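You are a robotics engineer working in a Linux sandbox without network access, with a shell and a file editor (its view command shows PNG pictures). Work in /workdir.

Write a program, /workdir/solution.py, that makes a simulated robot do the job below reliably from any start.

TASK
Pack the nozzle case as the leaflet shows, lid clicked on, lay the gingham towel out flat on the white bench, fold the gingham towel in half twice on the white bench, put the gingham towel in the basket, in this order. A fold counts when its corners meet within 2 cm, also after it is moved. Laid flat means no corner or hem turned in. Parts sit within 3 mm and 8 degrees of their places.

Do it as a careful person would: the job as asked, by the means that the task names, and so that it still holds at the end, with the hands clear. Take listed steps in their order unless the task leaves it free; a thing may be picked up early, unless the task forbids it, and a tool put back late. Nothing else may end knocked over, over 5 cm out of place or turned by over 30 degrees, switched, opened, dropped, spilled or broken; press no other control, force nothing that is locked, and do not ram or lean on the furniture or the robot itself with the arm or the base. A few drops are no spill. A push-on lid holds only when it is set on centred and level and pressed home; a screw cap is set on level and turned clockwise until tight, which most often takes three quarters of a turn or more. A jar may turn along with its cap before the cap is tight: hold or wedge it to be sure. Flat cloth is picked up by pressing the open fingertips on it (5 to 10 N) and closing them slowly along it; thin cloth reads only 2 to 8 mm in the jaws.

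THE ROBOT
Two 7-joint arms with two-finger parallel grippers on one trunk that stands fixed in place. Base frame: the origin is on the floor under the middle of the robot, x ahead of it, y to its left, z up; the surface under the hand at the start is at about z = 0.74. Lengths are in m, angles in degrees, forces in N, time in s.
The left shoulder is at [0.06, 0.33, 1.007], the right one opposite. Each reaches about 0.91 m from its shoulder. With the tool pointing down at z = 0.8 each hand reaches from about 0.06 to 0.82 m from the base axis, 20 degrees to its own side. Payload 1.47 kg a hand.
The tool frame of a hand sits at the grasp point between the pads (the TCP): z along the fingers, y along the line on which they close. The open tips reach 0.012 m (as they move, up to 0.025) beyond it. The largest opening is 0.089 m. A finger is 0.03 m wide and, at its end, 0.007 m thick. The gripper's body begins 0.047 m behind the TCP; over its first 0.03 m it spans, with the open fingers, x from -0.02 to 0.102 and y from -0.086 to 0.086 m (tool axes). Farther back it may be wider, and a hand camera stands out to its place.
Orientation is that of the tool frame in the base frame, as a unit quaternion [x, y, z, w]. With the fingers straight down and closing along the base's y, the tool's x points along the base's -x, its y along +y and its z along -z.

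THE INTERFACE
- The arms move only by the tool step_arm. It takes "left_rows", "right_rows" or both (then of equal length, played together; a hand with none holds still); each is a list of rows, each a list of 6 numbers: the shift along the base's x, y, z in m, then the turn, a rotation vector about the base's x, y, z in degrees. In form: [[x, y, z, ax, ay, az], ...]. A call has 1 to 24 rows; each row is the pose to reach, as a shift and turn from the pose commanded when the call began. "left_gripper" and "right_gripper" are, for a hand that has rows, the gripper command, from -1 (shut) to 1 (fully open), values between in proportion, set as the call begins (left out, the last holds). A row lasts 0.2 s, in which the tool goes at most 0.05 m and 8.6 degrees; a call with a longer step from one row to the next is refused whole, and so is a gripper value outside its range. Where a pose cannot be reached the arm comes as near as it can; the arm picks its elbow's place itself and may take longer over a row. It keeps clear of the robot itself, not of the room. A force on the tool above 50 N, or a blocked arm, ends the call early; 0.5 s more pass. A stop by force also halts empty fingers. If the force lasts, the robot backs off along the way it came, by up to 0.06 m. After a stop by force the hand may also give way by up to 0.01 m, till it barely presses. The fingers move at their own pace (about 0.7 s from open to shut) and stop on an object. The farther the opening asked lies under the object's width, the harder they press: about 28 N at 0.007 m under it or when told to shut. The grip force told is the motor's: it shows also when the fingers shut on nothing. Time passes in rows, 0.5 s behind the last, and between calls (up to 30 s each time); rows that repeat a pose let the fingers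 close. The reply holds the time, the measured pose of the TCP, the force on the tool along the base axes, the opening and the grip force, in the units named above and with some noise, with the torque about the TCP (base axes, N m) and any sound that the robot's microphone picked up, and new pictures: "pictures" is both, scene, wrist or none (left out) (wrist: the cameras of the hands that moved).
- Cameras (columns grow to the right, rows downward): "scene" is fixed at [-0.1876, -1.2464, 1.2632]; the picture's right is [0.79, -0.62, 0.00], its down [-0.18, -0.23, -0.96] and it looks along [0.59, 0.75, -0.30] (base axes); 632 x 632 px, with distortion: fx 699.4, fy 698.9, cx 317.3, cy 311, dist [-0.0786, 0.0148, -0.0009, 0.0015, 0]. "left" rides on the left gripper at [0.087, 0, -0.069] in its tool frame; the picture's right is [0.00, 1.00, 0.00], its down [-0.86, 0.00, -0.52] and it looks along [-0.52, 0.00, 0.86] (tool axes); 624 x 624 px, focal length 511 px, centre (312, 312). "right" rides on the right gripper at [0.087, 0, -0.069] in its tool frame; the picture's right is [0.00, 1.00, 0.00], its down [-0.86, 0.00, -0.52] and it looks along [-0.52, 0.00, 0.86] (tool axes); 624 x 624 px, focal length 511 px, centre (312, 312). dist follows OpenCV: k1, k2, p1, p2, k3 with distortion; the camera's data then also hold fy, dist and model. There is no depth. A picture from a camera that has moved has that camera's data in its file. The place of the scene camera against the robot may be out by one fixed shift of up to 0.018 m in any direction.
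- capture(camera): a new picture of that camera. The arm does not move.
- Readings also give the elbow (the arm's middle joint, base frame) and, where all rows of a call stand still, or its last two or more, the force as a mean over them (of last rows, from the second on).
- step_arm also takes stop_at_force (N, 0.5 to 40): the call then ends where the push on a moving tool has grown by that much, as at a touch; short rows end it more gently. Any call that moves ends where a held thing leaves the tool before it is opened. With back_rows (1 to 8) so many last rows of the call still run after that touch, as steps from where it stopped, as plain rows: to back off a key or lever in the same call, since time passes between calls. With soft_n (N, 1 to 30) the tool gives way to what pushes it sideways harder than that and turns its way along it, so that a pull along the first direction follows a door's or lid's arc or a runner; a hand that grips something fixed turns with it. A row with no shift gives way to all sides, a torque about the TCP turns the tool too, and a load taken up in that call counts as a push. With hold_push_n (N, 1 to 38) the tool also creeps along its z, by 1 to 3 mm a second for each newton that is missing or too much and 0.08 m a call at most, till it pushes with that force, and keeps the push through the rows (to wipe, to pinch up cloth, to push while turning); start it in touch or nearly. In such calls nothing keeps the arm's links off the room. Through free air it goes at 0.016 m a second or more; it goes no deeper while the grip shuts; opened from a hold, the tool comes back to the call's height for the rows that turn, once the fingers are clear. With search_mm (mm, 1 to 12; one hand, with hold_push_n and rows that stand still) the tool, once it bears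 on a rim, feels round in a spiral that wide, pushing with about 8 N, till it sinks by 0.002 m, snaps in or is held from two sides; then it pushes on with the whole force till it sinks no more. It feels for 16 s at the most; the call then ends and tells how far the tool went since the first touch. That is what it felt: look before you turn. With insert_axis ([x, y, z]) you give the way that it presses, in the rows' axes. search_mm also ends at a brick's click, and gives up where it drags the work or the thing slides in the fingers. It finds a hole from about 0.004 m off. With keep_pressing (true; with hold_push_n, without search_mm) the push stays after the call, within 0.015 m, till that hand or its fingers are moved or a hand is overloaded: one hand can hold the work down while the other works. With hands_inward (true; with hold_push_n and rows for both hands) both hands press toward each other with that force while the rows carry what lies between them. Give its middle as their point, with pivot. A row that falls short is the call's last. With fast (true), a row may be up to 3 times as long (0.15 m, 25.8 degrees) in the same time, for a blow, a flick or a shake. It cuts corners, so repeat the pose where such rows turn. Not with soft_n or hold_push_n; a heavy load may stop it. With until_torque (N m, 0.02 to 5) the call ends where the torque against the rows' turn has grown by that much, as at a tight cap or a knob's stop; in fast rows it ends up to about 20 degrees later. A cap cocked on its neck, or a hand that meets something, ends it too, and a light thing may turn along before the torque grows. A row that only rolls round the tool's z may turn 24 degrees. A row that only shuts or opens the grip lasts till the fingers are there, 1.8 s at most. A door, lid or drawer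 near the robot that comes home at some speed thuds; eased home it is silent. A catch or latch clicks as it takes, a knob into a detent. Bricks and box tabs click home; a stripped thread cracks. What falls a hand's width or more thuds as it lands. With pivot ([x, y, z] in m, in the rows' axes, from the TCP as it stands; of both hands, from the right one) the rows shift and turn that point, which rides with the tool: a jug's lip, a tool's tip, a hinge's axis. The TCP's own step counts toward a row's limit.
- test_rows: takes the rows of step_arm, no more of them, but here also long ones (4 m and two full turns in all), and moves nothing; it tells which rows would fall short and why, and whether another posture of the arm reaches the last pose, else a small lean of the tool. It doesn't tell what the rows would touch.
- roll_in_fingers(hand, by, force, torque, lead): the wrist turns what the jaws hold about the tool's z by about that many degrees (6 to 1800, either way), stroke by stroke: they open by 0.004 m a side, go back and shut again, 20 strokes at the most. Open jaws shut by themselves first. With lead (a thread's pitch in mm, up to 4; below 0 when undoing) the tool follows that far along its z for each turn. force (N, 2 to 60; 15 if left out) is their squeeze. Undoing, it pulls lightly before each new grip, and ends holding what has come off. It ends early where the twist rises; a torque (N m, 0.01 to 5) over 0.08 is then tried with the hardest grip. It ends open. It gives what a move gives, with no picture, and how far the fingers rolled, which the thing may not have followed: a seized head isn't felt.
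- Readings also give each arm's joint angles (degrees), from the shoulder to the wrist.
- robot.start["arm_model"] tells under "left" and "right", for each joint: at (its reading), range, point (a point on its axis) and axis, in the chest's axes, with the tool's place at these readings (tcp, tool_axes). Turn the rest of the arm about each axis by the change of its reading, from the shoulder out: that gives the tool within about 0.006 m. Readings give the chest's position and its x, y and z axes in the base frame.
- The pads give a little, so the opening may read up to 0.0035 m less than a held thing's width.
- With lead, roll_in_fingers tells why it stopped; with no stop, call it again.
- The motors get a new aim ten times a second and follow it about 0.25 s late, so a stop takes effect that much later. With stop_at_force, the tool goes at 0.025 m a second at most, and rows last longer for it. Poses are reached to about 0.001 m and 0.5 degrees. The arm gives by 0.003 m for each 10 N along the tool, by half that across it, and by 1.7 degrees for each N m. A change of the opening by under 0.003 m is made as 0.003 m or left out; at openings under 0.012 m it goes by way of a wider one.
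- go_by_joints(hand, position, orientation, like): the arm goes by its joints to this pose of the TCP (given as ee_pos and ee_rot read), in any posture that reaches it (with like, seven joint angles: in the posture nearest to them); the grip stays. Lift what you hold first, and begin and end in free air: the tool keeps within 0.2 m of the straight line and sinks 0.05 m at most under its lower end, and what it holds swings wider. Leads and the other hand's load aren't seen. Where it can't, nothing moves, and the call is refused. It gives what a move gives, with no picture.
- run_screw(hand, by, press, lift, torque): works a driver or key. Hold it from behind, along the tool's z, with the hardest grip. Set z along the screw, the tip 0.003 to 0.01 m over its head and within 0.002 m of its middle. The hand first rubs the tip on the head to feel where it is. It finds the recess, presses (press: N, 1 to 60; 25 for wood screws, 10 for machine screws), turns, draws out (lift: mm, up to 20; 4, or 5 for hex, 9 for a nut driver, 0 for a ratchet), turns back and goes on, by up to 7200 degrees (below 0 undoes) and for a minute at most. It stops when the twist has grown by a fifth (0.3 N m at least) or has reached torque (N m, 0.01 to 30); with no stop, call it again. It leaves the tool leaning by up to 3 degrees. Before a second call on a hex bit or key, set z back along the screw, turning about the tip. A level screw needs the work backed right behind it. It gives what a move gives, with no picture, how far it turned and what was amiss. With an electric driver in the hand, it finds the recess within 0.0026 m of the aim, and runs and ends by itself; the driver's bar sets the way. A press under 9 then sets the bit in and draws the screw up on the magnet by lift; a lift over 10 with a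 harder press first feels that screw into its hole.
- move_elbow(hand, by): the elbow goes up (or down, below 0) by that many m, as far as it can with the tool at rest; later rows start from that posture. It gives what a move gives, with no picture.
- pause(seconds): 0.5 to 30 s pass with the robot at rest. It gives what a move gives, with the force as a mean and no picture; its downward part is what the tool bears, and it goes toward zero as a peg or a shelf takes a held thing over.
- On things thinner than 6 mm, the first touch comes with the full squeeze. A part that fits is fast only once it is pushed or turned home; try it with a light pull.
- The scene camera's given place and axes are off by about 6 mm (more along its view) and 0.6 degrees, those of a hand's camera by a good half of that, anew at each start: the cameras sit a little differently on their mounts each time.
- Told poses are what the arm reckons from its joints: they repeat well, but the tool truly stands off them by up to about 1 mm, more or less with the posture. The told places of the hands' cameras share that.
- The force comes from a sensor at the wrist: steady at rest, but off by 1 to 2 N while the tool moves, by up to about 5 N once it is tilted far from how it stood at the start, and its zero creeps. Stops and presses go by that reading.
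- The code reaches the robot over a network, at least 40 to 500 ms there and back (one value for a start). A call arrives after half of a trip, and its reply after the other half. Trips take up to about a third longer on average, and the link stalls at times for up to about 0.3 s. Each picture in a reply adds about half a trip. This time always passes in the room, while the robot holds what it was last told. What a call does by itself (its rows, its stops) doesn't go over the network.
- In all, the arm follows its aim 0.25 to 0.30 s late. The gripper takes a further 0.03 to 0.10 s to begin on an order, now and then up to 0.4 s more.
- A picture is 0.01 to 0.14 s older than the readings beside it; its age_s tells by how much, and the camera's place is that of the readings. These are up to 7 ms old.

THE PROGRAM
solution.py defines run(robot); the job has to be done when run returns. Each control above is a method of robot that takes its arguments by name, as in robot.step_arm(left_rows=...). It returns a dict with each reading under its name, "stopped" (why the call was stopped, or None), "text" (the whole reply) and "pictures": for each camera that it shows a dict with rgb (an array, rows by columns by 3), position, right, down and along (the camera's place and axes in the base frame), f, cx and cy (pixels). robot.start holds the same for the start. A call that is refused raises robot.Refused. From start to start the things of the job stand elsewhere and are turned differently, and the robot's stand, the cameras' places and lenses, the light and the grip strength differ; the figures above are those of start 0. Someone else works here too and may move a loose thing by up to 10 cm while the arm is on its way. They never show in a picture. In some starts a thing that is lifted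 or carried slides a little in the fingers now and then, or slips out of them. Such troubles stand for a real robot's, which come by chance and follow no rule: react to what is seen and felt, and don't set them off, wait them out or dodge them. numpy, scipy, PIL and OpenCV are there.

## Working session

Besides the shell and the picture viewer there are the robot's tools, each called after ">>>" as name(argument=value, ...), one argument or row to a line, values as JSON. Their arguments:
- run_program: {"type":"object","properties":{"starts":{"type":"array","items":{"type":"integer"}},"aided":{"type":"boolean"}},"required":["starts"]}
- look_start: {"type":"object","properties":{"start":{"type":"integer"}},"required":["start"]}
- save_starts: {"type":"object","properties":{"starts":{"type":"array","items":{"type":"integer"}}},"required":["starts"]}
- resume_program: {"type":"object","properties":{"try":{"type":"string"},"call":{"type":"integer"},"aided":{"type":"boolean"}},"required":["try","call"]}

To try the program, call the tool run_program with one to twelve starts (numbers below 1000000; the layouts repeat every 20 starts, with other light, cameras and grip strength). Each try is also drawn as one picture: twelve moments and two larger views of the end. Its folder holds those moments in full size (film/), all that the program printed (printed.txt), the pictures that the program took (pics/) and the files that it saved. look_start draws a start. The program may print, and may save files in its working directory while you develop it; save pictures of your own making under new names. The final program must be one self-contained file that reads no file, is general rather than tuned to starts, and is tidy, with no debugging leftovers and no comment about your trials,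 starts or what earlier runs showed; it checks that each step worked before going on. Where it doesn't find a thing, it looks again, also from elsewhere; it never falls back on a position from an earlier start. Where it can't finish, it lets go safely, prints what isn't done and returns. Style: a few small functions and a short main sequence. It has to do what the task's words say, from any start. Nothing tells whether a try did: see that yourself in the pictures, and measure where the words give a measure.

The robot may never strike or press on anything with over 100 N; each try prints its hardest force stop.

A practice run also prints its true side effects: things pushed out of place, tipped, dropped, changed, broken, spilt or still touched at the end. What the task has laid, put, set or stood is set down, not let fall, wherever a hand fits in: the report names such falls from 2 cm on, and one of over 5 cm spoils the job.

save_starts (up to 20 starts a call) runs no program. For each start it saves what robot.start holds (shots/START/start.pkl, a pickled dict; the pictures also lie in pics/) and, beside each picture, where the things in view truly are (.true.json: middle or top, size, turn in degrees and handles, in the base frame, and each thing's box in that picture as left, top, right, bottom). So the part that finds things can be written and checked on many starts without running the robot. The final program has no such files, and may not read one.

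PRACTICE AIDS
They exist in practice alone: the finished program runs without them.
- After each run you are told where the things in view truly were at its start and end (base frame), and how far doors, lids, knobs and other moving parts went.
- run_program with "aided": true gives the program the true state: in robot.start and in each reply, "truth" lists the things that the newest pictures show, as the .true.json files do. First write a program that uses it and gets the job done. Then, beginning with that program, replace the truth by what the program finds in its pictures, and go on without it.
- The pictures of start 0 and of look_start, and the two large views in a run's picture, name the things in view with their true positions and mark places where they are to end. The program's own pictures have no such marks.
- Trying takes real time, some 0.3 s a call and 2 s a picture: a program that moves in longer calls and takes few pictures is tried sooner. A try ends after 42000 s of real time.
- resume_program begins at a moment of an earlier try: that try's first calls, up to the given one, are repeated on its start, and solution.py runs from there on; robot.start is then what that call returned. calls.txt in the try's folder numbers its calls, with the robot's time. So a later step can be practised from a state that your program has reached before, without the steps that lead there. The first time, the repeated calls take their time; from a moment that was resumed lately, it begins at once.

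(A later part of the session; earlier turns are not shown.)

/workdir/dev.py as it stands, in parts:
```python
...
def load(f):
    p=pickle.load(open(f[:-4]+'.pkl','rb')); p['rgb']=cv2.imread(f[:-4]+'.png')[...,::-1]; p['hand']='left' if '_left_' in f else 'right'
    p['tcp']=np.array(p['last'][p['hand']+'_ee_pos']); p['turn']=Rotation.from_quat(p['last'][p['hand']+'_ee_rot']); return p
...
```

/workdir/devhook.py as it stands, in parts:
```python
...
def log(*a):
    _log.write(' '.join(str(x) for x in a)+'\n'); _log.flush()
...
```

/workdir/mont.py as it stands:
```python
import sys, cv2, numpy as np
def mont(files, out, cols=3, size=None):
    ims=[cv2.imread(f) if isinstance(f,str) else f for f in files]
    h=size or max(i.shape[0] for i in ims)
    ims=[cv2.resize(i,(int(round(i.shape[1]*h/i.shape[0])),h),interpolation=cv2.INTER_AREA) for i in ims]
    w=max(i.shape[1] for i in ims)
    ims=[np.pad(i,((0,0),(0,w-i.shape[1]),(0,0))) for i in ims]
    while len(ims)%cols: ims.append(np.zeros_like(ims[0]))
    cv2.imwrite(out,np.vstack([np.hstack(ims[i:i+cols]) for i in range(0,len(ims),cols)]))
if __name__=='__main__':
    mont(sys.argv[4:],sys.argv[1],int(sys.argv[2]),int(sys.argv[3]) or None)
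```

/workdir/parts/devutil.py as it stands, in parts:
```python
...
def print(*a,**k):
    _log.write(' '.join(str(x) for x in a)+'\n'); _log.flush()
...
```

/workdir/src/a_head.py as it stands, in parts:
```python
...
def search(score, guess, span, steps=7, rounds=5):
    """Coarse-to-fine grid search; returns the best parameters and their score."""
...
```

```bash
cd /workdir; ls runs/017_start712 | head -100 | tr '\n' ' '; tail -45 runs/017_start712/calls.txt | cut -c1-150; tail -60 runs/017_start712/log.txt | cut -c1-260
```

```text
001_left_overview.pkl 001_left_overview.png 002_left_overview.pkl 002_left_overview.png 003_left_overview.pkl 003_left_overview.png 004_left_overview.pkl 004_left_overview.png 005_left_overview.pkl 005_left_overview.png 006_left_overview.pkl 006_left_overview.png 007_scene_pinched1.pkl 007_scene_pinched1.png 008_scene_hang1.pkl 008_scene_hang1.png 009_scene_laid1.pkl 009_scene_laid1.png 010_left_overview.pkl 010_left_overview.png 011_scene_pinched2.pkl 011_scene_pinched2.png 012_scene_hang2.pkl 012_scene_hang2.png 013_scene_laid2.pkl 013_scene_laid2.png 014_scene_setback.pkl 014_scene_setback.png calls.txt film film.png log.txt pics printed.txt solution.py 55 116.9 s step_arm
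56 118.4 s step_arm
57 120.3 s step_arm
58 124.5 s step_arm
59 125.4 s step_arm
60 128.9 s step_arm
61 131.4 s step_arm
62 132.3 s step_arm
63 133.5 s step_arm
64 136.2 s step_arm
65 137.5 s step_arm
66 138.8 s step_arm
67 144.5 s step_arm
68 146.2 s step_arm
69 146.4 s capture
70 151.6 s step_arm
71 153.4 s step_arm
72 153.6 s capture
73 156.8 s step_arm
74 157.0 s capture
75 158.2 s step_arm
76 159.4 s step_arm
77 161.2 s step_arm
78 165.5 s step_arm
79 166.4 s step_arm
80 170.0 s step_arm
81 172.1 s step_arm
82 173.0 s step_arm
83 174.3 s step_arm
84 177.0 s step_arm
85 178.3 s step_arm
86 179.6 s step_arm
87 180.9 s step_arm
88 182.2 s step_arm
89 188.1 s step_arm
90 188.3 s capture
91 193.1 s step_arm
92 194.8 s step_arm
93 195.0 s capture
94 197.8 s step_arm
95 197.9 s capture
96 199.3 s step_arm
97 200.6 s step_arm
98 202.2 s step_arm
99 202.4 s capture
    118.4 l[0.3824, 0.2273, 0.7656]y90 F[-0.3, -0.6, 5.8] o0.0 e[0.12, 0.31, 1.3] r[0.3846, -0.2117, 0.766]y270 F[0.3, 1.0, 6.4] o0.0 e[0.13, -0.32, 1.3]  {'hold_push_n': 8} 
    120.3 l[0.3783, 0.2283, 0.8362]y90 F[0.0, 0.0, 0.1] o0.0 e[0.04, 0.31, 1.3] r[0.3821, -0.2142, 0.8374]y270 F[0.0, 0.2, 0.1] o0.0 e[0.03, -0.26, 1.3]   
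    124.5 l[0.4196, 0.0107, 1.1959]y180 F[0.0, -0.3, 0.1] o88.8 e[-0.05, 0.23, 1.26] r[0.4679, -0.4488, 0.9196]y180 F[0.0, 0.1, 0.1] o88.8 e[0.09, -0.31, 1.3] w0.089  
LOOK 006_left_overview t= 125.4 real=1251 mountq 0.81
     TRUE towel [[0.385, 0.246, 0.741], [0.376, -0.229, 0.742], [0.688, -0.239, 0.741], [0.699, 0.233, 0.752]] top 0.752 open 1.0
STATE wiped [472, 306, 473, 316] [2, 4, 5, 2] 1.003
VAR side 1
    128.9 l[0.6645, 0.118, 0.9007]y178 F[-0.1, 0.0, 0.0] o39.9 e[0.24, 0.17, 1.18] r[0.4131, -0.1138, 0.9]y178 F[0.1, 0.2, 0.2] o39.9 e[0.02, -0.21, 1.28] w0.040  
    131.4 l[0.665, 0.0012, 0.8493]y178 F[0.0, -0.2, 0.1] o39.9 e[0.27, 0.16, 1.13] r[0.4134, 0.006, 0.8485]y179 F[0.0, -0.3, 0.1] o39.9 e[0.06, -0.15, 1.25] w0.040  
  > weave_shift (  [ 0.6645 -0.0005]) = [0.    0.001]
  > weave_shift (  [0.4134 0.0067]) = [-0.001  0.002]
    133.5 l[0.6637, 0.0009, 0.8153]y178 F[-0.3, 0.0, -1.0] o39.9 e[0.27, 0.16, 1.12] r[0.4128, 0.0088, 0.8171]y178 F[0.2, 0.2, 0.3] o39.9 e[0.06, -0.14, 1.23]   
    136.2 l[0.6645, -0.0001, 0.7705]y178 F[0.2, -0.2, 0.0] o39.9 e[0.28, 0.15, 1.1] r[0.4116, 0.0091, 0.7689]y178 F[0.2, 0.0, -0.1] o39.9 e[0.07, -0.12, 1.21]  {'stop_at_force': 4} 
    137.5 l[0.6652, -0.0008, 0.7659]y178 F[-1.0, 0.5, 4.6] o39.9 e[0.28, 0.15, 1.1] r[0.4129, 0.0095, 0.7657]y179 F[-1.9, -0.2, 8.4] o40.3 e[0.07, -0.12, 1.21]  {'hold_push_n': 6} 
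    138.8 l[0.6662, -0.001, 0.7668]y178 F[-0.3, -0.7, 5.9] o25.6 e[0.28, 0.15, 1.1] r[0.4128, 0.0099, 0.7668]y178 F[0.8, 0.5, 5.5] o26.0 e[0.07, -0.12, 1.21] w0.028 {'hold_push_n': 6} 
    144.5 l[0.6661, -0.0012, 0.7669]y178 F[-0.4, -0.6, 6.8] o15.5 e[0.28, 0.15, 1.1] r[0.4127, 0.01, 0.7669]y178 F[0.3, -0.2, 5.8] o16.4 e[0.07, -0.12, 1.21] w0.016 {'hold_push_n': 6} 
    146.2 l[0.6663, -0.0012, 0.7664]y178 F[-1.1, -0.1, 6.0] o2.3 e[0.28, 0.15, 1.1] r[0.4131, 0.0091, 0.7662]y178 F[0.2, -0.5, 5.7] o2.3 e[0.07, -0.12, 1.21] w0.000 {'hold_push_n': 6} 
SCENE 007_scene_pinched1
     TRUE towel [[0.387, 0.231, 0.741], [0.374, -0.209, 0.741], [0.688, -0.223, 0.741], [0.702, 0.215, 0.753]] top 0.758 open 0.93
    151.6 l[0.5671, 0.1973, 1.0119]y270 F[-0.2, -0.3, -0.2] o2.3 e[0.15, 0.25, 1.28] r[0.5661, -0.0569, 1.0144]y270 F[0.1, 0.2, -0.4] o2.3 e[0.16, -0.18, 1.25]   
    153.4 l[0.7247, 0.1969, 1.0141]y270 F[-0.1, -0.3, 0.0] o2.3 e[0.28, 0.23, 1.18] r[0.7208, -0.0576, 1.0124]y270 F[-0.1, 0.1, -0.2] o2.3 e[0.26, -0.18, 1.17]   
SCENE 008_scene_hang1
     TRUE towel [[0.728, -0.086, 0.763], [0.735, -0.081, 0.767], [0.742, 0.229, 0.766], [0.712, 0.222, 0.769]] top 1.003 open 0.06
    156.8 l[0.4077, 0.1956, 0.7712]y270 F[-0.3, -0.2, 0.9] o2.3 e[0.12, 0.26, 1.29] r[0.4074, -0.0571, 0.7717]y270 F[0.1, 0.6, -0.1] o2.3 e[0.09, -0.17, 1.26]   
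SCENE 009_scene_laid1
     TRUE towel [[0.627, -0.094, 0.741], [0.63, -0.086, 0.743], [0.63, 0.229, 0.742], [0.627, 0.224, 0.741]] top 0.761 open 0.5
    158.2 l[0.4078, 0.1959, 0.7713]y270 F[0.1, -0.1, 0.4] o28.3 e[0.12, 0.26, 1.29] r[0.4076, -0.0562, 0.7718]y270 F[-0.2, 0.2, 0.1] o28.3 e[0.09, -0.17, 1.26] w0.028  
    159.4 l[0.4091, 0.1961, 0.8416]y270 F[-0.1, -0.5, 0.1] o28.3 e[0.1, 0.37, 1.3] r[0.4082, -0.0562, 0.8417]y270 F[-0.2, 0.1, -0.1] o28.3 e[0.08, -0.22, 1.28]   
    161.2 l[0.4078, 0.2969, 0.891]y270 F[-0.1, -0.4, -0.2] o28.3 e[0.04, 0.46, 1.27] r[0.4075, -0.1561, 0.8909]y270 F[0.0, 0.1, -0.1] o28.3 e[0.12, -0.42, 1.28]   
    165.5 l[0.4195, 0.0095, 1.1955]y180 F[0.0, -0.4, 0.2] o88.8 e[0.09, 0.37, 1.3] r[0.4677, -0.4494, 0.9209]y180 F[0.0, 0.2, -0.1] o88.8 e[0.06, -0.43, 1.29] w0.089  
LOOK 010_left_overview t= 166.4 real=1599 mountq 0.81
     TRUE towel [[0.627, -0.094, 0.741], [0.63, -0.086, 0.743], [0.631, 0.229, 0.742], [0.627, 0.224, 0.741]] top 0.755 open 0.51
STATE fold1 [317, 232, 315, 234] [3, 2, 5, 5] 0.510
VAR side -1
    170.0 r[0.6006, -0.0558, 0.8995]y179 F[0.1, 0.2, 0.1] o50.0 e[0.19, -0.15, 1.21] l[0.4151, 0.1868, 0.8995]y179 F[-0.2, -0.2, 0.1] o50.0 e[0.11, 0.45, 1.27] w0.050  
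    172.1 r[0.6001, 0.0657, 0.8496]y179 F[-0.1, 0.0, 0.0] o50.0 e[0.22, -0.11, 1.14] l[0.4156, 0.0673, 0.85]y179 F[-0.3, 0.0, 0.2] o50.0 e[0.17, 0.35, 1.28] w0.050  
  > weave_shift (  [0.6004 0.0652]) = [-0.002  0.002]
  > weave_shift (  [0.4154 0.0674]) = [-0.003  0.   ]
    174.3 r[0.5985, 0.0673, 0.816]y179 F[-0.1, 0.0, -0.3] o50.0 e[0.22, -0.11, 1.13] l[0.4132, 0.0679, 0.8159]y179 F[-0.1, -0.2, 0.1] o50.0 e[0.19, 0.35, 1.27]   
    177.0 r[0.5987, 0.0679, 0.7695]y179 F[-0.1, 0.1, 0.2] o50.0 e[0.22, -0.1, 1.11] l[0.4119, 0.067, 0.7697]y179 F[0.0, -0.3, 0.3] o50.0 e[0.22, 0.34, 1.26]  {'stop_at_force': 4} 
    178.3 r[0.5995, 0.0685, 0.7653]y180 F[-1.9, -0.6, 7.9] o50.4 e[0.22, -0.1, 1.11] l[0.413, 0.0659, 0.7644]y180 F[-1.5, 1.6, 11.9] o50.8 e[0.23, 0.34, 1.25]  {'hold_push_n': 10} 
    179.6 r[0.6008, 0.0685, 0.767]y180 F[-0.7, -0.1, 11.0] o36.3 e[0.22, -0.1, 1.11] l[0.414, 0.0659, 0.7662]y180 F[1.3, 0.7, 8.4] o37.2 e[0.23, 0.34, 1.25] w0.038 {'hold_push_n': 10} 
    180.9 r[0.6013, 0.0679, 0.7676]y179 F[-0.8, -0.9, 10.2] o24.8 e[0.22, -0.1, 1.11] l[0.4143, 0.0659, 0.7669]y179 F[0.7, 0.4, 10.7] o25.2 e[0.23, 0.34, 1.25] w0.026 {'hold_push_n': 10} 
    182.2 r[0.6013, 0.0681, 0.7677]y179 F[-0.6, -1.1, 10.1] o14.1 e[0.22, -0.1, 1.11] l[0.4142, 0.0658, 0.7669]y180 F[0.2, 0.8, 9.0] o14.5 e[0.23, 0.34, 1.25] w0.014 {'hold_push_n': 10} 
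    188.1 r[0.6009, 0.0689, 0.7672]y179 F[0.0, -0.2, 9.9] o4.8 e[0.22, -0.1, 1.11] l[0.4141, 0.0655, 0.7666]y179 F[1.3, 0.7, 10.5] o4.8 e[0.23, 0.34, 1.25] w0.000 {'hold_push_n': 10} 
SCENE 011_scene_pinched2
     TRUE towel [[0.634, -0.073, 0.741], [0.637, -0.065, 0.743], [0.631, 0.211, 0.742], [0.629, 0.207, 0.741]] top 0.76 open 0.45
    193.1 r[0.5661, -0.1043, 0.9244]y90 F[0.1, 2.2, 0.0] o4.4 e[0.14, -0.14, 1.22] l[0.5653, 0.0841, 0.9279]y90 F[-0.2, -1.8, -0.2] o4.4 e[0.27, 0.38, 1.22]   
    194.8 r[0.682, -0.1032, 0.9269]y90 F[-0.1, 0.5, -0.4] o4.4 e[0.26, -0.16, 1.15] l[0.6794, 0.0838, 0.9271]y90 F[-0.1, -0.5, -0.1] o4.4 e[0.32, 0.32, 1.15]   
SCENE 012_scene_hang2
     TRUE towel [[0.683, -0.132, 0.757], [0.678, -0.132, 0.761], [0.707, -0.137, 0.765], [0.687, -0.128, 0.758]] top 0.918 open 0.06
    197.8 r[0.4098, -0.1036, 0.7761]y90 F[0.9, 0.5, 1.7] o5.3 e[0.05, -0.13, 1.23] l[0.4069, 0.0828, 0.7752]y90 F[0.0, -0.5, 1.0] o4.4 e[0.25, 0.41, 1.22]   
SCENE 013_scene_laid2
     TRUE towel [[0.551, -0.131, 0.741], [0.537, -0.133, 0.741], [0.552, -0.136, 0.745], [0.553, -0.131, 0.742]] top 0.767 open 0.25
    199.3 r[0.4094, -0.1035, 0.7751]y90 F[0.0, 0.2, -0.1] o27.9 e[0.05, -0.13, 1.23] l[0.4069, 0.0826, 0.7751]y90 F[-0.1, -0.3, 0.3] o27.5 e[0.25, 0.41, 1.22] w0.028  
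    200.6 r[0.4084, -0.1025, 0.8441]y90 F[-0.3, 0.1, -0.3] o27.9 e[0.02, -0.16, 1.25] l[0.4065, 0.083, 0.8438]y90 F[0.0, 0.1, 0.1] o27.5 e[0.21, 0.42, 1.24]   
    202.2 r[0.4097, -0.202, 0.8939]y90 F[-0.1, 0.2, -0.3] o27.9 e[0.0, -0.18, 1.26] l[0.4087, 0.1799, 0.8946]y90 F[-0.1, -0.3, -0.1] o27.5 e[0.14, 0.5, 1.23]   STOP stopped in row 3 (left hand): the arm was blocked (forearm on something outside); the commanded
SETBACK stopped in row 3 (left hand): the arm was blocked (forearm on something outside); the commanded pose is now the measured one
SCENE 014_scene_setback
     TRUE towel [[0.551, -0.131, 0.741], [0.537, -0.133, 0.741], [0.553, -0.136, 0.745], [0.554, -0.131, 0.742]] top 0.759 open 0.26
```

```bash
cd /workdir; cat t_zoom.py; python t_zoom.py v/z1.png 3 runs/017_start712/0{11,12,13,14}_scene*.png runs/017_start700/*scene_laid2.png runs/017_start700/*scene_pinched3.png; ls runs/017_start700 | grep png | tr '\n' ' '
```

```text
import sys,glob,pickle,cv2,numpy as np
from mont import mont
# out cols files... : crop scene pictures around the towel
def crop(f,size=400):
    p=pickle.load(open(f[:-4]+'.pkl','rb')); im=cv2.imread(f)
    t=[t for t in p['truth'] or [] if t['name']=='gingham towel']
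    P=np.array(t[0]['own_corners']+[p['last'][h+'_ee_pos'] for h in ('left','right') if p['last'][h+'_opening']<0.02])
    q=(P-p['position'])@np.array([p['right'],p['down'],p['along']]).T; q=p['f']*q[:,:2]/q[:,2:]+[p['cx'],p['cy']]
    c=(q.max(0)+q.min(0))/2; h=(q.max(0)-q.min(0)).max()/2+22; s=size/(2*h)
    im=cv2.warpAffine(im,np.array([[s,0,size/2-s*c[0]],[0,s,size/2-s*c[1]]]),(size,size),flags=cv2.INTER_CUBIC)
    im=np.clip(im*(215/np.percentile(im,95)),0,255).astype(np.uint8)
    cv2.putText(im,f.split('/')[1][-3:]+' '+f.split('_')[-1][:-4],(4,size-8),0,0.6,(255,0,0),2); return im
if __name__=='__main__': mont([crop(f) for f in sys.argv[3:]],sys.argv[1],int(sys.argv[2]))
001_left_overview.png 002_left_overview.png 003_left_overview.png 004_left_overview.png 005_left_overview.png 006_left_overview.png 007_left_overview.png 008_scene_pinched1.png 009_scene_hang1.png 010_scene_laid1.png 011_left_overview.png 012_scene_pinched2.png 013_scene_hang2.png 014_scene_laid2.png 015_left_look_around.png 016_left_overview.png 017_scene_pinched3.png 018_scene_hang3.png 019_scene_hang3.png 020_left_body.png film.png 
```

View /workdir/v/z1.png

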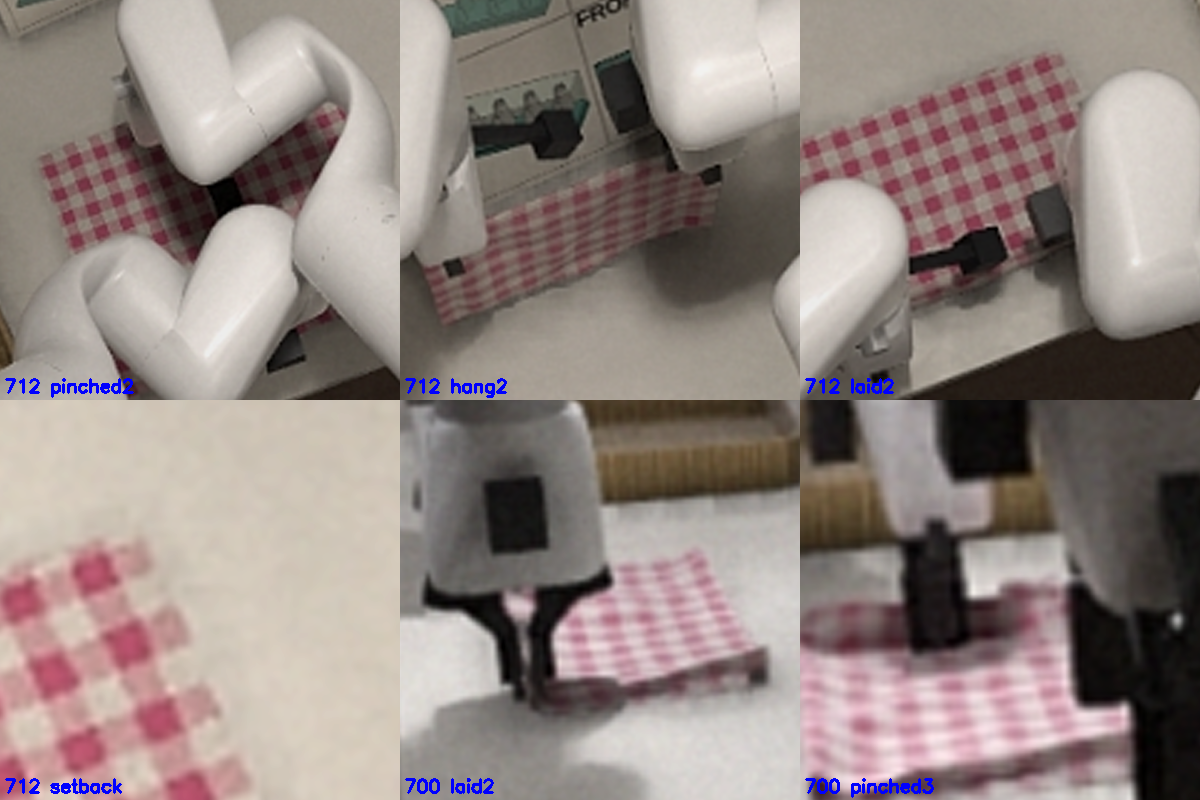

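```bash
cd /workdir; cat mont.py; python mont.py v/z2.png 3 500 runs/017_start712/014_scene_setback.png runs/017_start700/015_left_look_around.png runs/017_start712/010_left_overview.png runs/017_start714/*look_around.png runs/017_start704/*look_around.png runs/017_start713/*setback.png; python -c "
import pickle;L=pickle.load(open('layouts.pkl','rb'))
for n in range(20): print(n,{k:(round(v,3) if isinstance(v,float) else v) for k,v in L[n].items()})" | cut -c1-200
```

```text
import sys, cv2, numpy as np
def mont(files, out, cols=3, size=None):
    ims=[cv2.imread(f) if isinstance(f,str) else f for f in files]
    h=size or max(i.shape[0] for i in ims)
    ims=[cv2.resize(i,(int(round(i.shape[1]*h/i.shape[0])),h),interpolation=cv2.INTER_AREA) for i in ims]
    w=max(i.shape[1] for i in ims)
    ims=[np.pad(i,((0,0),(0,w-i.shape[1]),(0,0))) for i in ims]
    while len(ims)%cols: ims.append(np.zeros_like(ims[0]))
    cv2.imwrite(out,np.vstack([np.hstack(ims[i:i+cols]) for i in range(0,len(ims),cols)]))
if __name__=='__main__':
    mont(sys.argv[4:],sys.argv[1],int(sys.argv[2]),int(sys.argv[3]) or None)
0 {'front': 0.256, 'tray': np.float64(-0.21), 'basket': np.float64(0.346), 'by': 0.045, 'B': {'name': 'basket', 'top': [0.435, 0.471, 0.745], 'size': [0.225, 0.3], 'yaw': -93.0}, 'all': {'nozzle case'
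1 {'front': 0.306, 'tray': np.float64(-0.24), 'basket': np.float64(0.34), 'by': 0.045, 'B': {'name': 'basket', 'top': [0.504, 0.457, 0.745], 'size': [0.225, 0.3], 'yaw': -90.0}, 'all': {'nozzle case':
2 {'front': 0.306, 'tray': np.float64(-0.252), 'basket': np.float64(0.252), 'by': 0.045, 'B': {'name': 'basket', 'centre': [0.489, 0.397, 0.762], 'size': [0.235, 0.31, 0.045], 'yaw': -79.0, 'tilt': 0,
3 {'front': 0.256, 'tray': np.float64(-0.285), 'basket': np.float64(0.285), 'by': -0.005, 'B': {'name': 'basket', 'top': [0.452, 0.423, 0.745], 'size': [0.225, 0.3], 'yaw': -82.0}, 'all': {'nozzle cas
4 {'front': 0.256, 'tray': np.float64(-0.331), 'basket': np.float64(0.226), 'by': -0.055, 'B': {'name': 'basket', 'top': [0.484, 0.351, 0.745], 'size': [0.225, 0.3], 'yaw': -87.0}, 'all': {'nozzle cas
5 {'front': 0.306, 'tray': np.float64(-0.285), 'basket': np.float64(0.264), 'by': -0.005, 'B': {'name': 'basket', 'top': [0.323, 0.409, 0.745], 'size': [0.225, 0.3], 'yaw': -79.0}, 'all': {'nozzle cas
6 {'front': 0.256, 'tray': np.float64(-0.099), 'basket': np.float64(0.446), 'by': 0.145, 'B': {'name': 'basket', 'top': [0.476, 0.564, 0.745], 'size': [0.225, 0.3], 'yaw': -90.0}, 'all': {'nozzle case
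7 {'front': 0.256, 'tray': np.float64(-0.132), 'basket': np.float64(0.368), 'by': 0.145, 'B': {'name': 'basket', 'centre': [0.471, 0.506, 0.762], 'size': [0.235, 0.31, 0.045], 'yaw': -98.0, 'tilt': 0,
8 {'front': 0.256, 'tray': np.float64(-0.185), 'basket': np.float64(0.356), 'by': 0.095, 'B': {'name': 'basket', 'top': [0.427, 0.479, 0.745], 'size': [0.225, 0.3], 'yaw': -92.0}, 'all': {'nozzle case
9 {'front': 0.306, 'tray': np.float64(-0.268), 'basket': np.float64(0.272), 'by': -0.005, 'B': {'name': 'basket', 'top': [0.512, 0.389, 0.745], 'size': [0.225, 0.3], 'yaw': -90.0}, 'all': {'nozzle cas
10 {'front': 0.306, 'tray': np.float64(-0.175), 'basket': np.float64(0.317), 'by': 0.095, 'B': {'name': 'basket', 'centre': [0.479, 0.448, 0.762], 'size': [0.235, 0.31, 0.045], 'yaw': -85.0, 'tilt': 0
11 {'front': 0.256, 'tray': np.float64(-0.185), 'basket': np.float64(0.314), 'by': 0.095, 'B': {'name': 'basket', 'top': [0.441, 0.454, 0.745], 'size': [0.225, 0.3], 'yaw': -99.0}, 'all': {'nozzle cas
12 {'front': 0.356, 'tray': np.float64(-0.248), 'basket': np.float64(0.266), 'by': -0.005, 'B': {'name': 'basket', 'top': [0.534, 0.402, 0.745], 'size': [0.225, 0.3], 'yaw': -83.0}, 'all': {'nozzle ca
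13 {'front': 0.206, 'tray': np.float64(-0.279), 'basket': np.float64(0.251), 'by': -0.005, 'B': {'name': 'basket', 'top': [0.399, 0.371, 0.745], 'size': [0.225, 0.3], 'yaw': -89.0}, 'all': {'nozzle ca
14 {'front': 0.406, 'tray': np.float64(-0.185), 'basket': np.float64(0.374), 'by': 0.095, 'B': {'name': 'basket', 'top': [0.591, 0.497, 0.745], 'size': [0.225, 0.3], 'yaw': -88.0}, 'all': {'nozzle cas
15 {'front': 0.256, 'tray': np.float64(-0.185), 'basket': np.float64(0.371), 'by': 0.095, 'B': {'name': 'basket', 'top': [0.471, 0.496, 0.745], 'size': [0.225, 0.3], 'yaw': -87.0}, 'all': {'nozzle cas
16 {'front': 0.356, 'tray': np.float64(-0.285), 'basket': np.float64(0.211), 'by': -0.005, 'B': {'name': 'basket', 'top': [0.541, 0.351, 0.745], 'size': [0.225, 0.3], 'yaw': -99.0}, 'all': {'nozzle ca
17 {'front': 0.306, 'tray': np.float64(-0.172), 'basket': np.float64(0.332), 'by': 0.095, 'B': {'name': 'basket', 'centre': [0.499, 0.455, 0.762], 'size': [0.235, 0.31, 0.045], 'yaw': -88.0, 'tilt': 0
18 {'front': 0.206, 'tray': np.float64(-0.142), 'basket': np.float64(0.408), 'by': 0.145, 'B': {'name': 'basket', 'top': [0.413, 0.528, 0.745], 'size': [0.225, 0.3], 'yaw': -89.0}, 'all': {'nozzle cas
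19 {'front': 0.256, 'tray': np.float64(-0.185), 'basket': np.float64(0.384), 'by': 0.095, 'B': {'name': 'basket', 'top': [0.451, 0.504, 0.745], 'size': [0.225, 0.3], 'yaw': -91.0}, 'all': {'nozzle cas
```

View /workdir/v/z2.png

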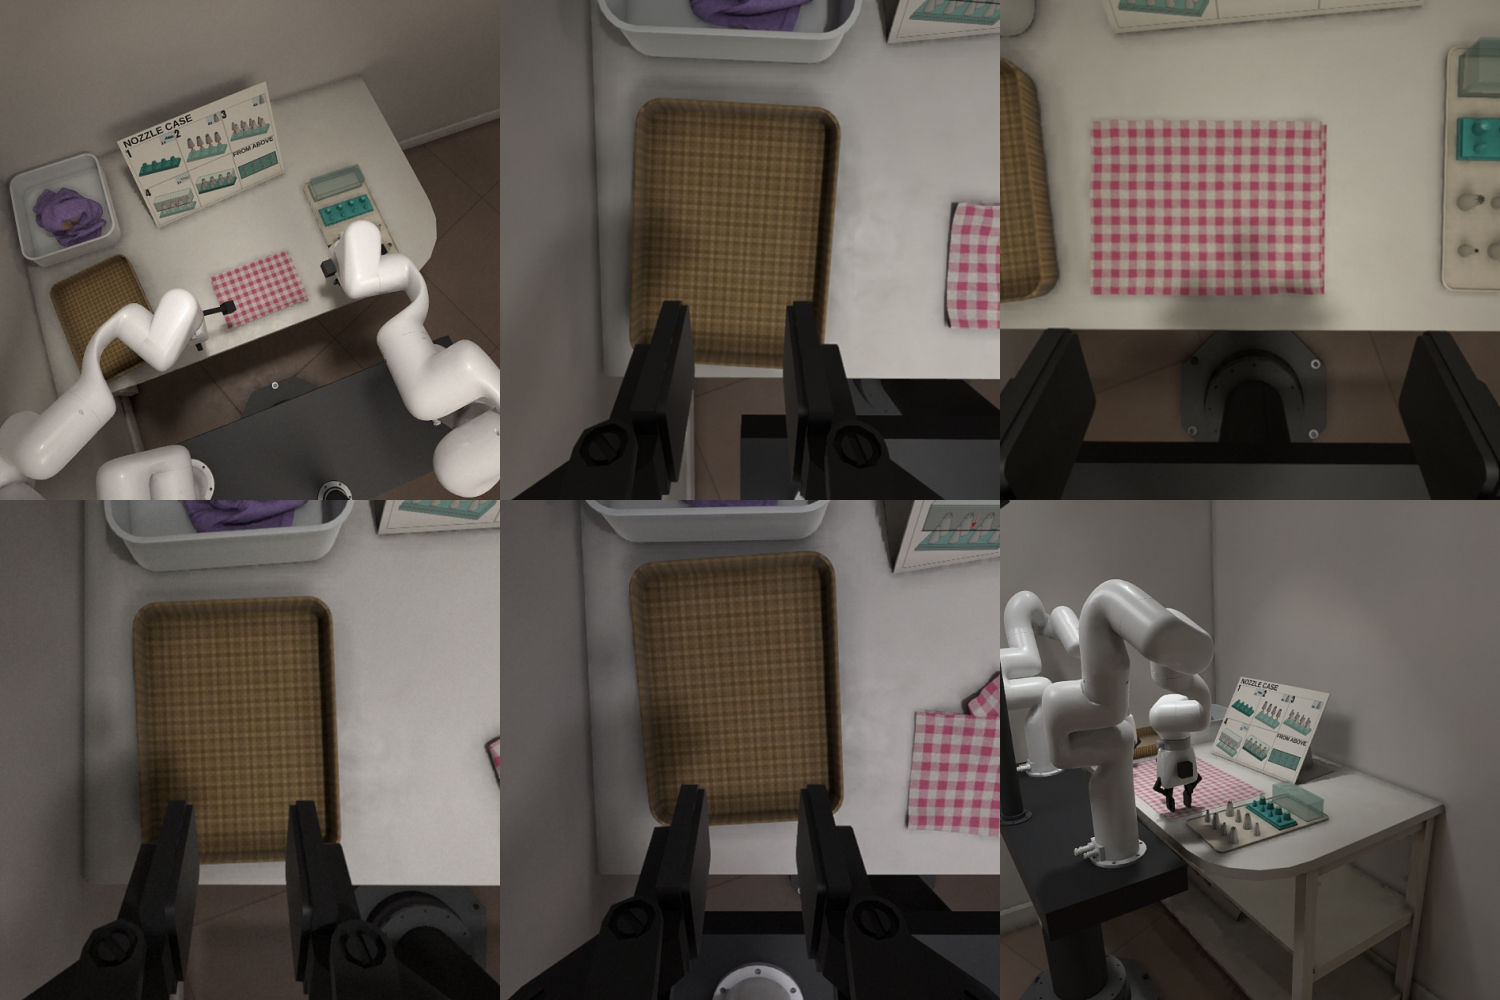

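```bash
cd /workdir; cat > t_elb.py <<'E'
import re,sys,numpy as np,pickle,glob
S=np.array([0.06,0.33,1.007])
def swing(p,e):
    w=np.array(p)+[0,0,0.247]-S; a=w/np.linalg.norm(w); up=np.array([0,0,1.])-a*a[2]; up/=np.linalg.norm(up); side=np.cross(up,a)
    d=np.array(e)-S; return np.degrees(np.arctan2(d@side,d@up))
for d in sys.argv[1:]:
    out=[];prev=None
    for l in open(d+'/log.txt'):
        m=re.search(r'^\s+(\S+) .*l\[([^\]]*)\]y(-?\d+) F\S+ \S+ \S+ o\S+ e\[([^\]]*)\]',l)
        if m:
            p=eval(m[2]);e=eval(m[4]);s=swing(p,e)
            if prev is None or abs(s-prev)>4: out.append('%s(%.2f %.2f %.2f y%s)%+d/%.2f'%(m[1],*p,m[3],s,e[1])); prev=s
    print(d[-3:],*out)
E
python t_elb.py runs/017_start7{12,13,07,04}
python - <<'E'
import pickle,glob
for f in sorted(glob.glob('/workdir/runs/017_start712/*.pkl')):
    l=pickle.load(open(f,'rb'))['last']
    if 'left_joint angles' in l: print(f[-22:],l['left_joint angles'],l['right_joint angles'])
s=pickle.load(open('/workdir/shots/0/start.pkl','rb'))
print(s['arm_model']['left'])
E
```

```text
712 7.0(0.37 0.05 1.20 y180)-24/0.30 11.4(0.42 0.01 1.20 y180)-20/0.28 15.7(0.52 0.13 0.85 y180)+9/0.32 24.3(0.51 0.14 0.76 y180)+14/0.32 34.8(0.56 0.13 1.10 y180)+0/0.31 46.9(0.32 0.16 1.08 y180)-25/0.30 50.6(0.68 0.16 0.77 y180)+18/0.33 56.4(0.42 0.01 1.19 y180)-18/0.29 61.8(0.44 0.18 0.85 y95)+0/0.31 85.5(0.75 0.23 1.08 y90)+4/0.31 89.0(0.40 0.23 0.77 y90)+0/0.31 95.8(0.42 0.01 1.19 y180)-21/0.28 102.0(0.63 0.20 0.82 y89)+13/0.33 111.7(0.44 0.21 0.82 y90)+1/0.32 120.3(0.38 0.23 0.84 y90)-4/0.31 124.5(0.42 0.01 1.20 y180)-36/0.23 131.4(0.67 0.00 0.85 y178)-29/0.16 151.6(0.57 0.20 1.01 y270)-15/0.25 153.4(0.72 0.20 1.01 y270)-34/0.23 156.8(0.41 0.20 0.77 y270)-8/0.26 159.4(0.41 0.20 0.84 y270)+10/0.37 161.2(0.41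 0.30 0.89 y270)+26/0.46 165.5(0.42 0.01 1.20 y180)+12/0.37 170.0(0.42 0.19 0.90 y179)+27/0.45 172.1(0.42 0.07 0.85 y179)+17/0.35 177.0(0.41 0.07 0.77 y179)+22/0.34 193.1(0.57 0.08 0.93 y90)+41/0.38 194.8(0.68 0.08 0.93 y90)+47/0.32 197.8(0.41 0.08 0.78 y90)+40/0.41
713 7.0(0.37 0.05 1.20 y180)-37/0.25 9.4(0.27 0.04 1.20 y180)-47/0.27 17.3(0.37 0.14 0.85 y180)-14/0.26 19.3(0.36 0.14 0.82 y180)-8/0.28 22.0(0.36 0.14 0.77 y180)+7/0.32 34.1(0.41 0.11 1.10 y180)-28/0.25 44.9(0.18 0.20 1.08 y180)-49/0.26 48.9(0.53 0.20 0.77 y180)+21/0.39 51.1(0.53 0.20 0.84 y180)+13/0.37 54.2(0.27 -0.01 1.20 y180)-51/0.25 58.8(0.28 0.22 0.85 y95)-5/0.36 82.9(0.42 0.21 1.10 y90)-1/0.34 94.8(0.25 0.21 0.84 y90)-5/0.39 98.3(0.27 -0.01 1.20 y180)-48/0.26 103.0(0.48 0.19 0.82 y89)+2/0.31 112.0(0.29 0.19 0.82 y89)-8/0.33 119.3(0.28 0.20 0.77 y90)+34/0.49
707 7.3(0.37 0.05 1.20 y180)-16/0.33 20.5(0.42 0.29 0.85 y180)+0/0.33 40.2(0.34 0.12 1.20 y180)-13/0.36 45.3(0.42 0.29 0.85 y180)+0/0.33 87.3(0.34 0.12 1.20 y180)-13/0.36 92.4(0.34 0.32 0.85 y87)+19/0.43 95.0(0.34 0.32 0.82 y87)+15/0.41 97.9(0.34 0.32 0.77 y87)+9/0.38 106.8(0.47 0.33 1.10 y90)+14/0.39 116.7(0.66 0.34 1.08 y90)-26/0.28 120.4(0.30 0.34 0.77 y90)+14/0.40 123.0(0.30 0.34 0.84 y90)+21/0.43 126.7(0.34 0.12 1.20 y180)-16/0.35 132.1(0.53 0.32 0.82 y89)-5/0.30 136.8(0.59 0.34 0.77 y89)-10/0.29 142.1(0.34 0.32 0.82 y91)+7/0.37 149.8(0.28 0.34 0.84 y92)+13/0.39 153.6(0.34 0.12 1.20 y180)-28/0.30 158.3(0.31 0.24 0.90 y178)-10/0.32 166.9(0.31 0.12 0.77 y178)+0/0.30 198.0(0.34 0.12 1.20 y180)-34/0.27 202.9(0.52 0.17 0.90 y180)+7/0.33 204.4(0.52 0.05 0.85 y180)+18/0.31 211.0(0.52 0.05 0.77 y180)+23/0.31 225.6(0.47 0.17 0.92 y270)-1/0.31 228.5(0.59 0.16 0.92 y270)+12/0.33 231.9(0.33 0.16 0.78 y270)-3/0.30 235.1(0.33 0.16 0.84 y270)-12/0.30 240.3(0.38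 0.51 1.16 y180)+27/0.38 245.1(0.34 0.12 1.20 y180)-20/0.33 249.1(0.38 0.17 0.85 y182)-5/0.31 254.4(0.37 0.17 0.77 y182)+1/0.31 282.0(0.40 0.51 1.05 y180)+16/0.34
704 7.4(0.37 0.05 1.20 y180)-32/0.27 9.8(0.32 0.03 1.20 y180)-39/0.27 18.6(0.42 0.08 0.85 y180)+7/0.32 20.9(0.41 0.09 0.82 y180)+12/0.33 23.7(0.41 0.09 0.77 y180)+18/0.33 33.4(0.46 0.06 1.10 y180)-19/0.26 46.0(0.23 0.16 1.08 y180)-44/0.27 49.9(0.58 0.16 0.77 y180)+26/0.38 56.4(0.32 -0.06 1.20 y180)-44/0.23 62.9(0.34 0.17 0.85 y95)-6/0.32 68.0(0.34 0.18 0.77 y95)+0/0.31 87.0(0.66 0.18 1.08 y90)+3/0.29 90.5(0.31 0.18 0.77 y90)-3/0.31 96.7(0.32 -0.06 1.20 y180)-40/0.24 101.5(0.54 0.16 0.82 y91)+9/0.32 106.5(0.59 0.18 0.77 y91)+14/0.33 111.7(0.34 0.15 0.82 y92)-6/0.30 114.5(0.34 0.15 0.77 y92)+0/0.30 116.8(0.28 0.17 0.77 y92)-7/0.30 120.5(0.28 0.17 0.84 y91)-14/0.32 124.2(0.32 -0.06 1.20 y180)-53/0.20 128.8(0.58 0.08 0.90 y181)-35/0.15 130.3(0.58 -0.04 0.85 y181)-40/0.11 155.2(0.65 0.14 1.01 y270)-45/0.17 158.8(0.33 0.14 0.77 y270)-35/0.17 167.0(0.32 -0.06 1.20 y180)-41/0.24 171.6(0.53 0.13 0.90 y180)+19/0.36 173.8(0.53 0.01 0.85 y179)+27/0.31 178.9(0.52 0.01 0.77 y179)+32/0.31 192.6(0.47 0.11 0.92 y270)+2/0.31 194.7(0.60 0.11 0.92 y270)+21/0.33 198.1(0.33 0.11 0.77 y270)+1/0.30 202.1(0.33 0.11 0.85 y270)-12/0.28 203.7(0.33 0.21 0.89 y270)-16/0.29 207.3(0.43 0.33 1.16 y179)+4/0.35 212.7(0.32 -0.06 1.20 y180)-22/0.29 217.4(0.39 0.11 0.85 y177)-2/0.30 222.3(0.39 0.11 0.77 y177)+5/0.30 243.5(0.39 0.34 0.78 y273)+0/0.33 250.0(0.45 0.35 1.05 y180)+5/0.35
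/001_left_overview.pkl [0.9, -34.9, 35.9, 114.0, 2.1, 69.4, 35.7] [-29.0, -16.8, 15.8, 141.7, 5.5, 54.4, -16.8]
/002_left_overview.pkl [-6.0, -22.3, 45.5, 104.0, -4.3, 67.9, 41.7] [-31.1, -5.6, 14.4, 131.2, 1.7, 54.1, -17.6]
/003_left_overview.pkl [-6.0, -22.3, 45.5, 104.0, -4.3, 67.9, 41.7] [-31.0, -5.2, 14.4, 130.4, 1.6, 54.9, -17.9]
/004_left_overview.pkl [-4.4, -21.4, 44.4, 103.7, -5.2, 68.3, 42.2] [-38.2, -5.6, 21.4, 130.9, 2.9, 54.5, -18.5]
/005_left_overview.pkl [-10.2, -24.1, 47.9, 104.2, -1.3, 67.6, 39.1] [-43.8, -6.0, 27.0, 131.0, 3.5, 54.1, -19.2]
/006_left_overview.pkl [-27.8, -35.2, 55.3, 103.9, 15.0, 69.1, 27.5] [-64.5, -7.6, 46.9, 130.7, 7.2, 54.9, -22.0]
007_scene_pinched1.pkl [-135.2, -63.0, 149.5, 59.3, 30.1, 64.5, 14.0] [-80.7, -40.3, 122.4, 121.1, 49.0, 45.9, 12.3]
12/008_scene_hang1.pkl [-146.2, -47.1, 132.8, 52.7, 33.8, 84.8, 88.2] [-133.7, -49.8, 129.1, 53.2, 39.5, 76.4, -82.1]
12/009_scene_laid1.pkl [-100.6, -10.1, 124.4, 148.5, 18.9, 27.1, 97.3] [-87.0, -26.0, 126.7, 132.9, 36.1, 36.4, -77.6]
/010_left_overview.pkl [-83.7, 17.1, 145.1, 101.7, -37.3, 78.3, 64.3] [-119.5, 19.7, 107.5, 130.2, -22.6, 57.9, 1.5]
011_scene_pinched2.pkl [-17.9, 27.1, 52.8, 133.0, -38.3, 35.7, 63.7] [-118.6, -62.2, 137.5, 68.2, 41.6, 64.0, 18.0]
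12/012_scene_hang2.pkl [-7.1, 56.7, 59.9, 58.8, -46.5, 85.6, -48.7] [-129.6, -56.9, 117.9, 60.4, 47.7, 85.9, 90.0]
12/013_scene_laid2.pkl [-36.3, 38.8, 71.1, 133.8, -54.7, 46.9, -16.3] [-72.4, -38.5, 106.9, 136.2, 55.8, 46.0, 83.6]
/014_scene_setback.pkl [-78.8, 42.4, 108.6, 139.4, -45.2, 64.5, -31.4] [-51.8, -35.1, 67.5, 141.1, 38.0, 60.2, 80.1]
{'at': [25.41, 5.12, 12.35, 92.57, -1.15, 82.45, -142.18], 'range': [[-175.0, 175.0], [-116.0, 118.0], [-175.0, 175.0], [-3.0, 181.0], [-175.0, 175.0], [-95.0, 178.0], [-175.0, 175.0]], 'point': [[0.06, 0.33, 0.0], [0.06, 0.33, 0.0], [0.0836, 0.3188, 0.2918], [0.1249, 0.2867, 0.2873], [0.402, 0.0733, 0.3189], [0.402, 0.0733, 0.3189], [0.462, 0.0267, 0.2219]], 'axis': [[0.0, 0.0, -1.0], [0.4291, 0.9033, 0.0], [-0.0806, 0.0383, -0.996], [0.6115, 0.791, -0.0191], [-0.7827, 0.6083, 0.1318], [0.6137, 0.7895, 0.0009], [-0.0003, -0.0009, 1.0]], 'slides': [False, False, False, False, False, False, False], 'tcp': [0.4621, 0.0269, 0.0721], 'tool_axes': [[-1.0, 0.0006, -0.0003], [0.0006, 1.0, 0.0009], [0.0003, 0.0009, -1.0]]}
```

```bash
cd /workdir; cat > t_ear.py <<'E'
import re,sys,ast,glob,numpy as np
for d in sorted(glob.glob(f'runs/{sys.argv[1]}_*')):
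    out=[];C=None
    for l in open(d+'/log.txt'):
        m=re.search(r'TRUE towel (\[\[.*\]\]) top (\S+)',l)
        if m: C=np.array(ast.literal_eval(m[1]))*1000
        if l.startswith('STATE') and ('spread' in l or 'wiped' in l): out.append(l.split()[1][-4:]+'z'+','.join('%d'%(z-740) for z in C[:,2])+(' L%d,%d'%(np.linalg.norm((C[0]-C[3])[:2]),np.linalg.norm((C[1]-C[2])[:2])) if 'wiped' in l else ''))
    print(d[-3:],*out)
E
python t_ear.py 017; python mont.py v/z3.png 4 400 runs/017_start712/00{2,3,4,5}_left*.png runs/017_start718/00{2,3,4,5}_left*.png
```

```text
700 adf1z1,4,1,16 df-1z2,1,12,1 dn-1z3,3,11,1 ipedz3,1,7,1 L316,315
702 adf1z1,2,1,16 adn1z1,1,1,16 ipedz3,1,1,13 L306,313
704 adf1z1,2,9,26 adn1z1,9,8,16 ipedz1,6,5,12 L315,312
705 adf1z1,1,1,16 adn1z1,1,1,17 ipedz1,1,1,13 L313,312
706 adf1z1,2,15,43 adn1z1,1,1,13 ipedz1,1,1,12 L313,310 dn-1z1,1,1,12 ipedz1,1,1,8 L302,313
707 missz1,5,1,17 adf1z1,2,1,15 adn1z1,2,1,16 ipedz1,1,1,12 L313,315
710 adf1z1,2,1,20 adn1z1,11,1,17 ipedz2,6,1,15 L315,314
712 adf1z1,4,10,15 adn1z1,2,1,16 ipedz1,2,1,12 L314,312
713 adf1z1,3,16,16 adn1z1,6,1,16
714 adf1z1,2,1,17 adn1z1,1,1,17 ipedz1,1,1,14 L314,312
716 adf1z1,3,1,15 adn1z1,6,1,16 ipedz1,5,1,13 L314,314
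718 adf1z1,2,25,24 adn1z1,2,3,10 ipedz1,1,3,7 L315,314
```

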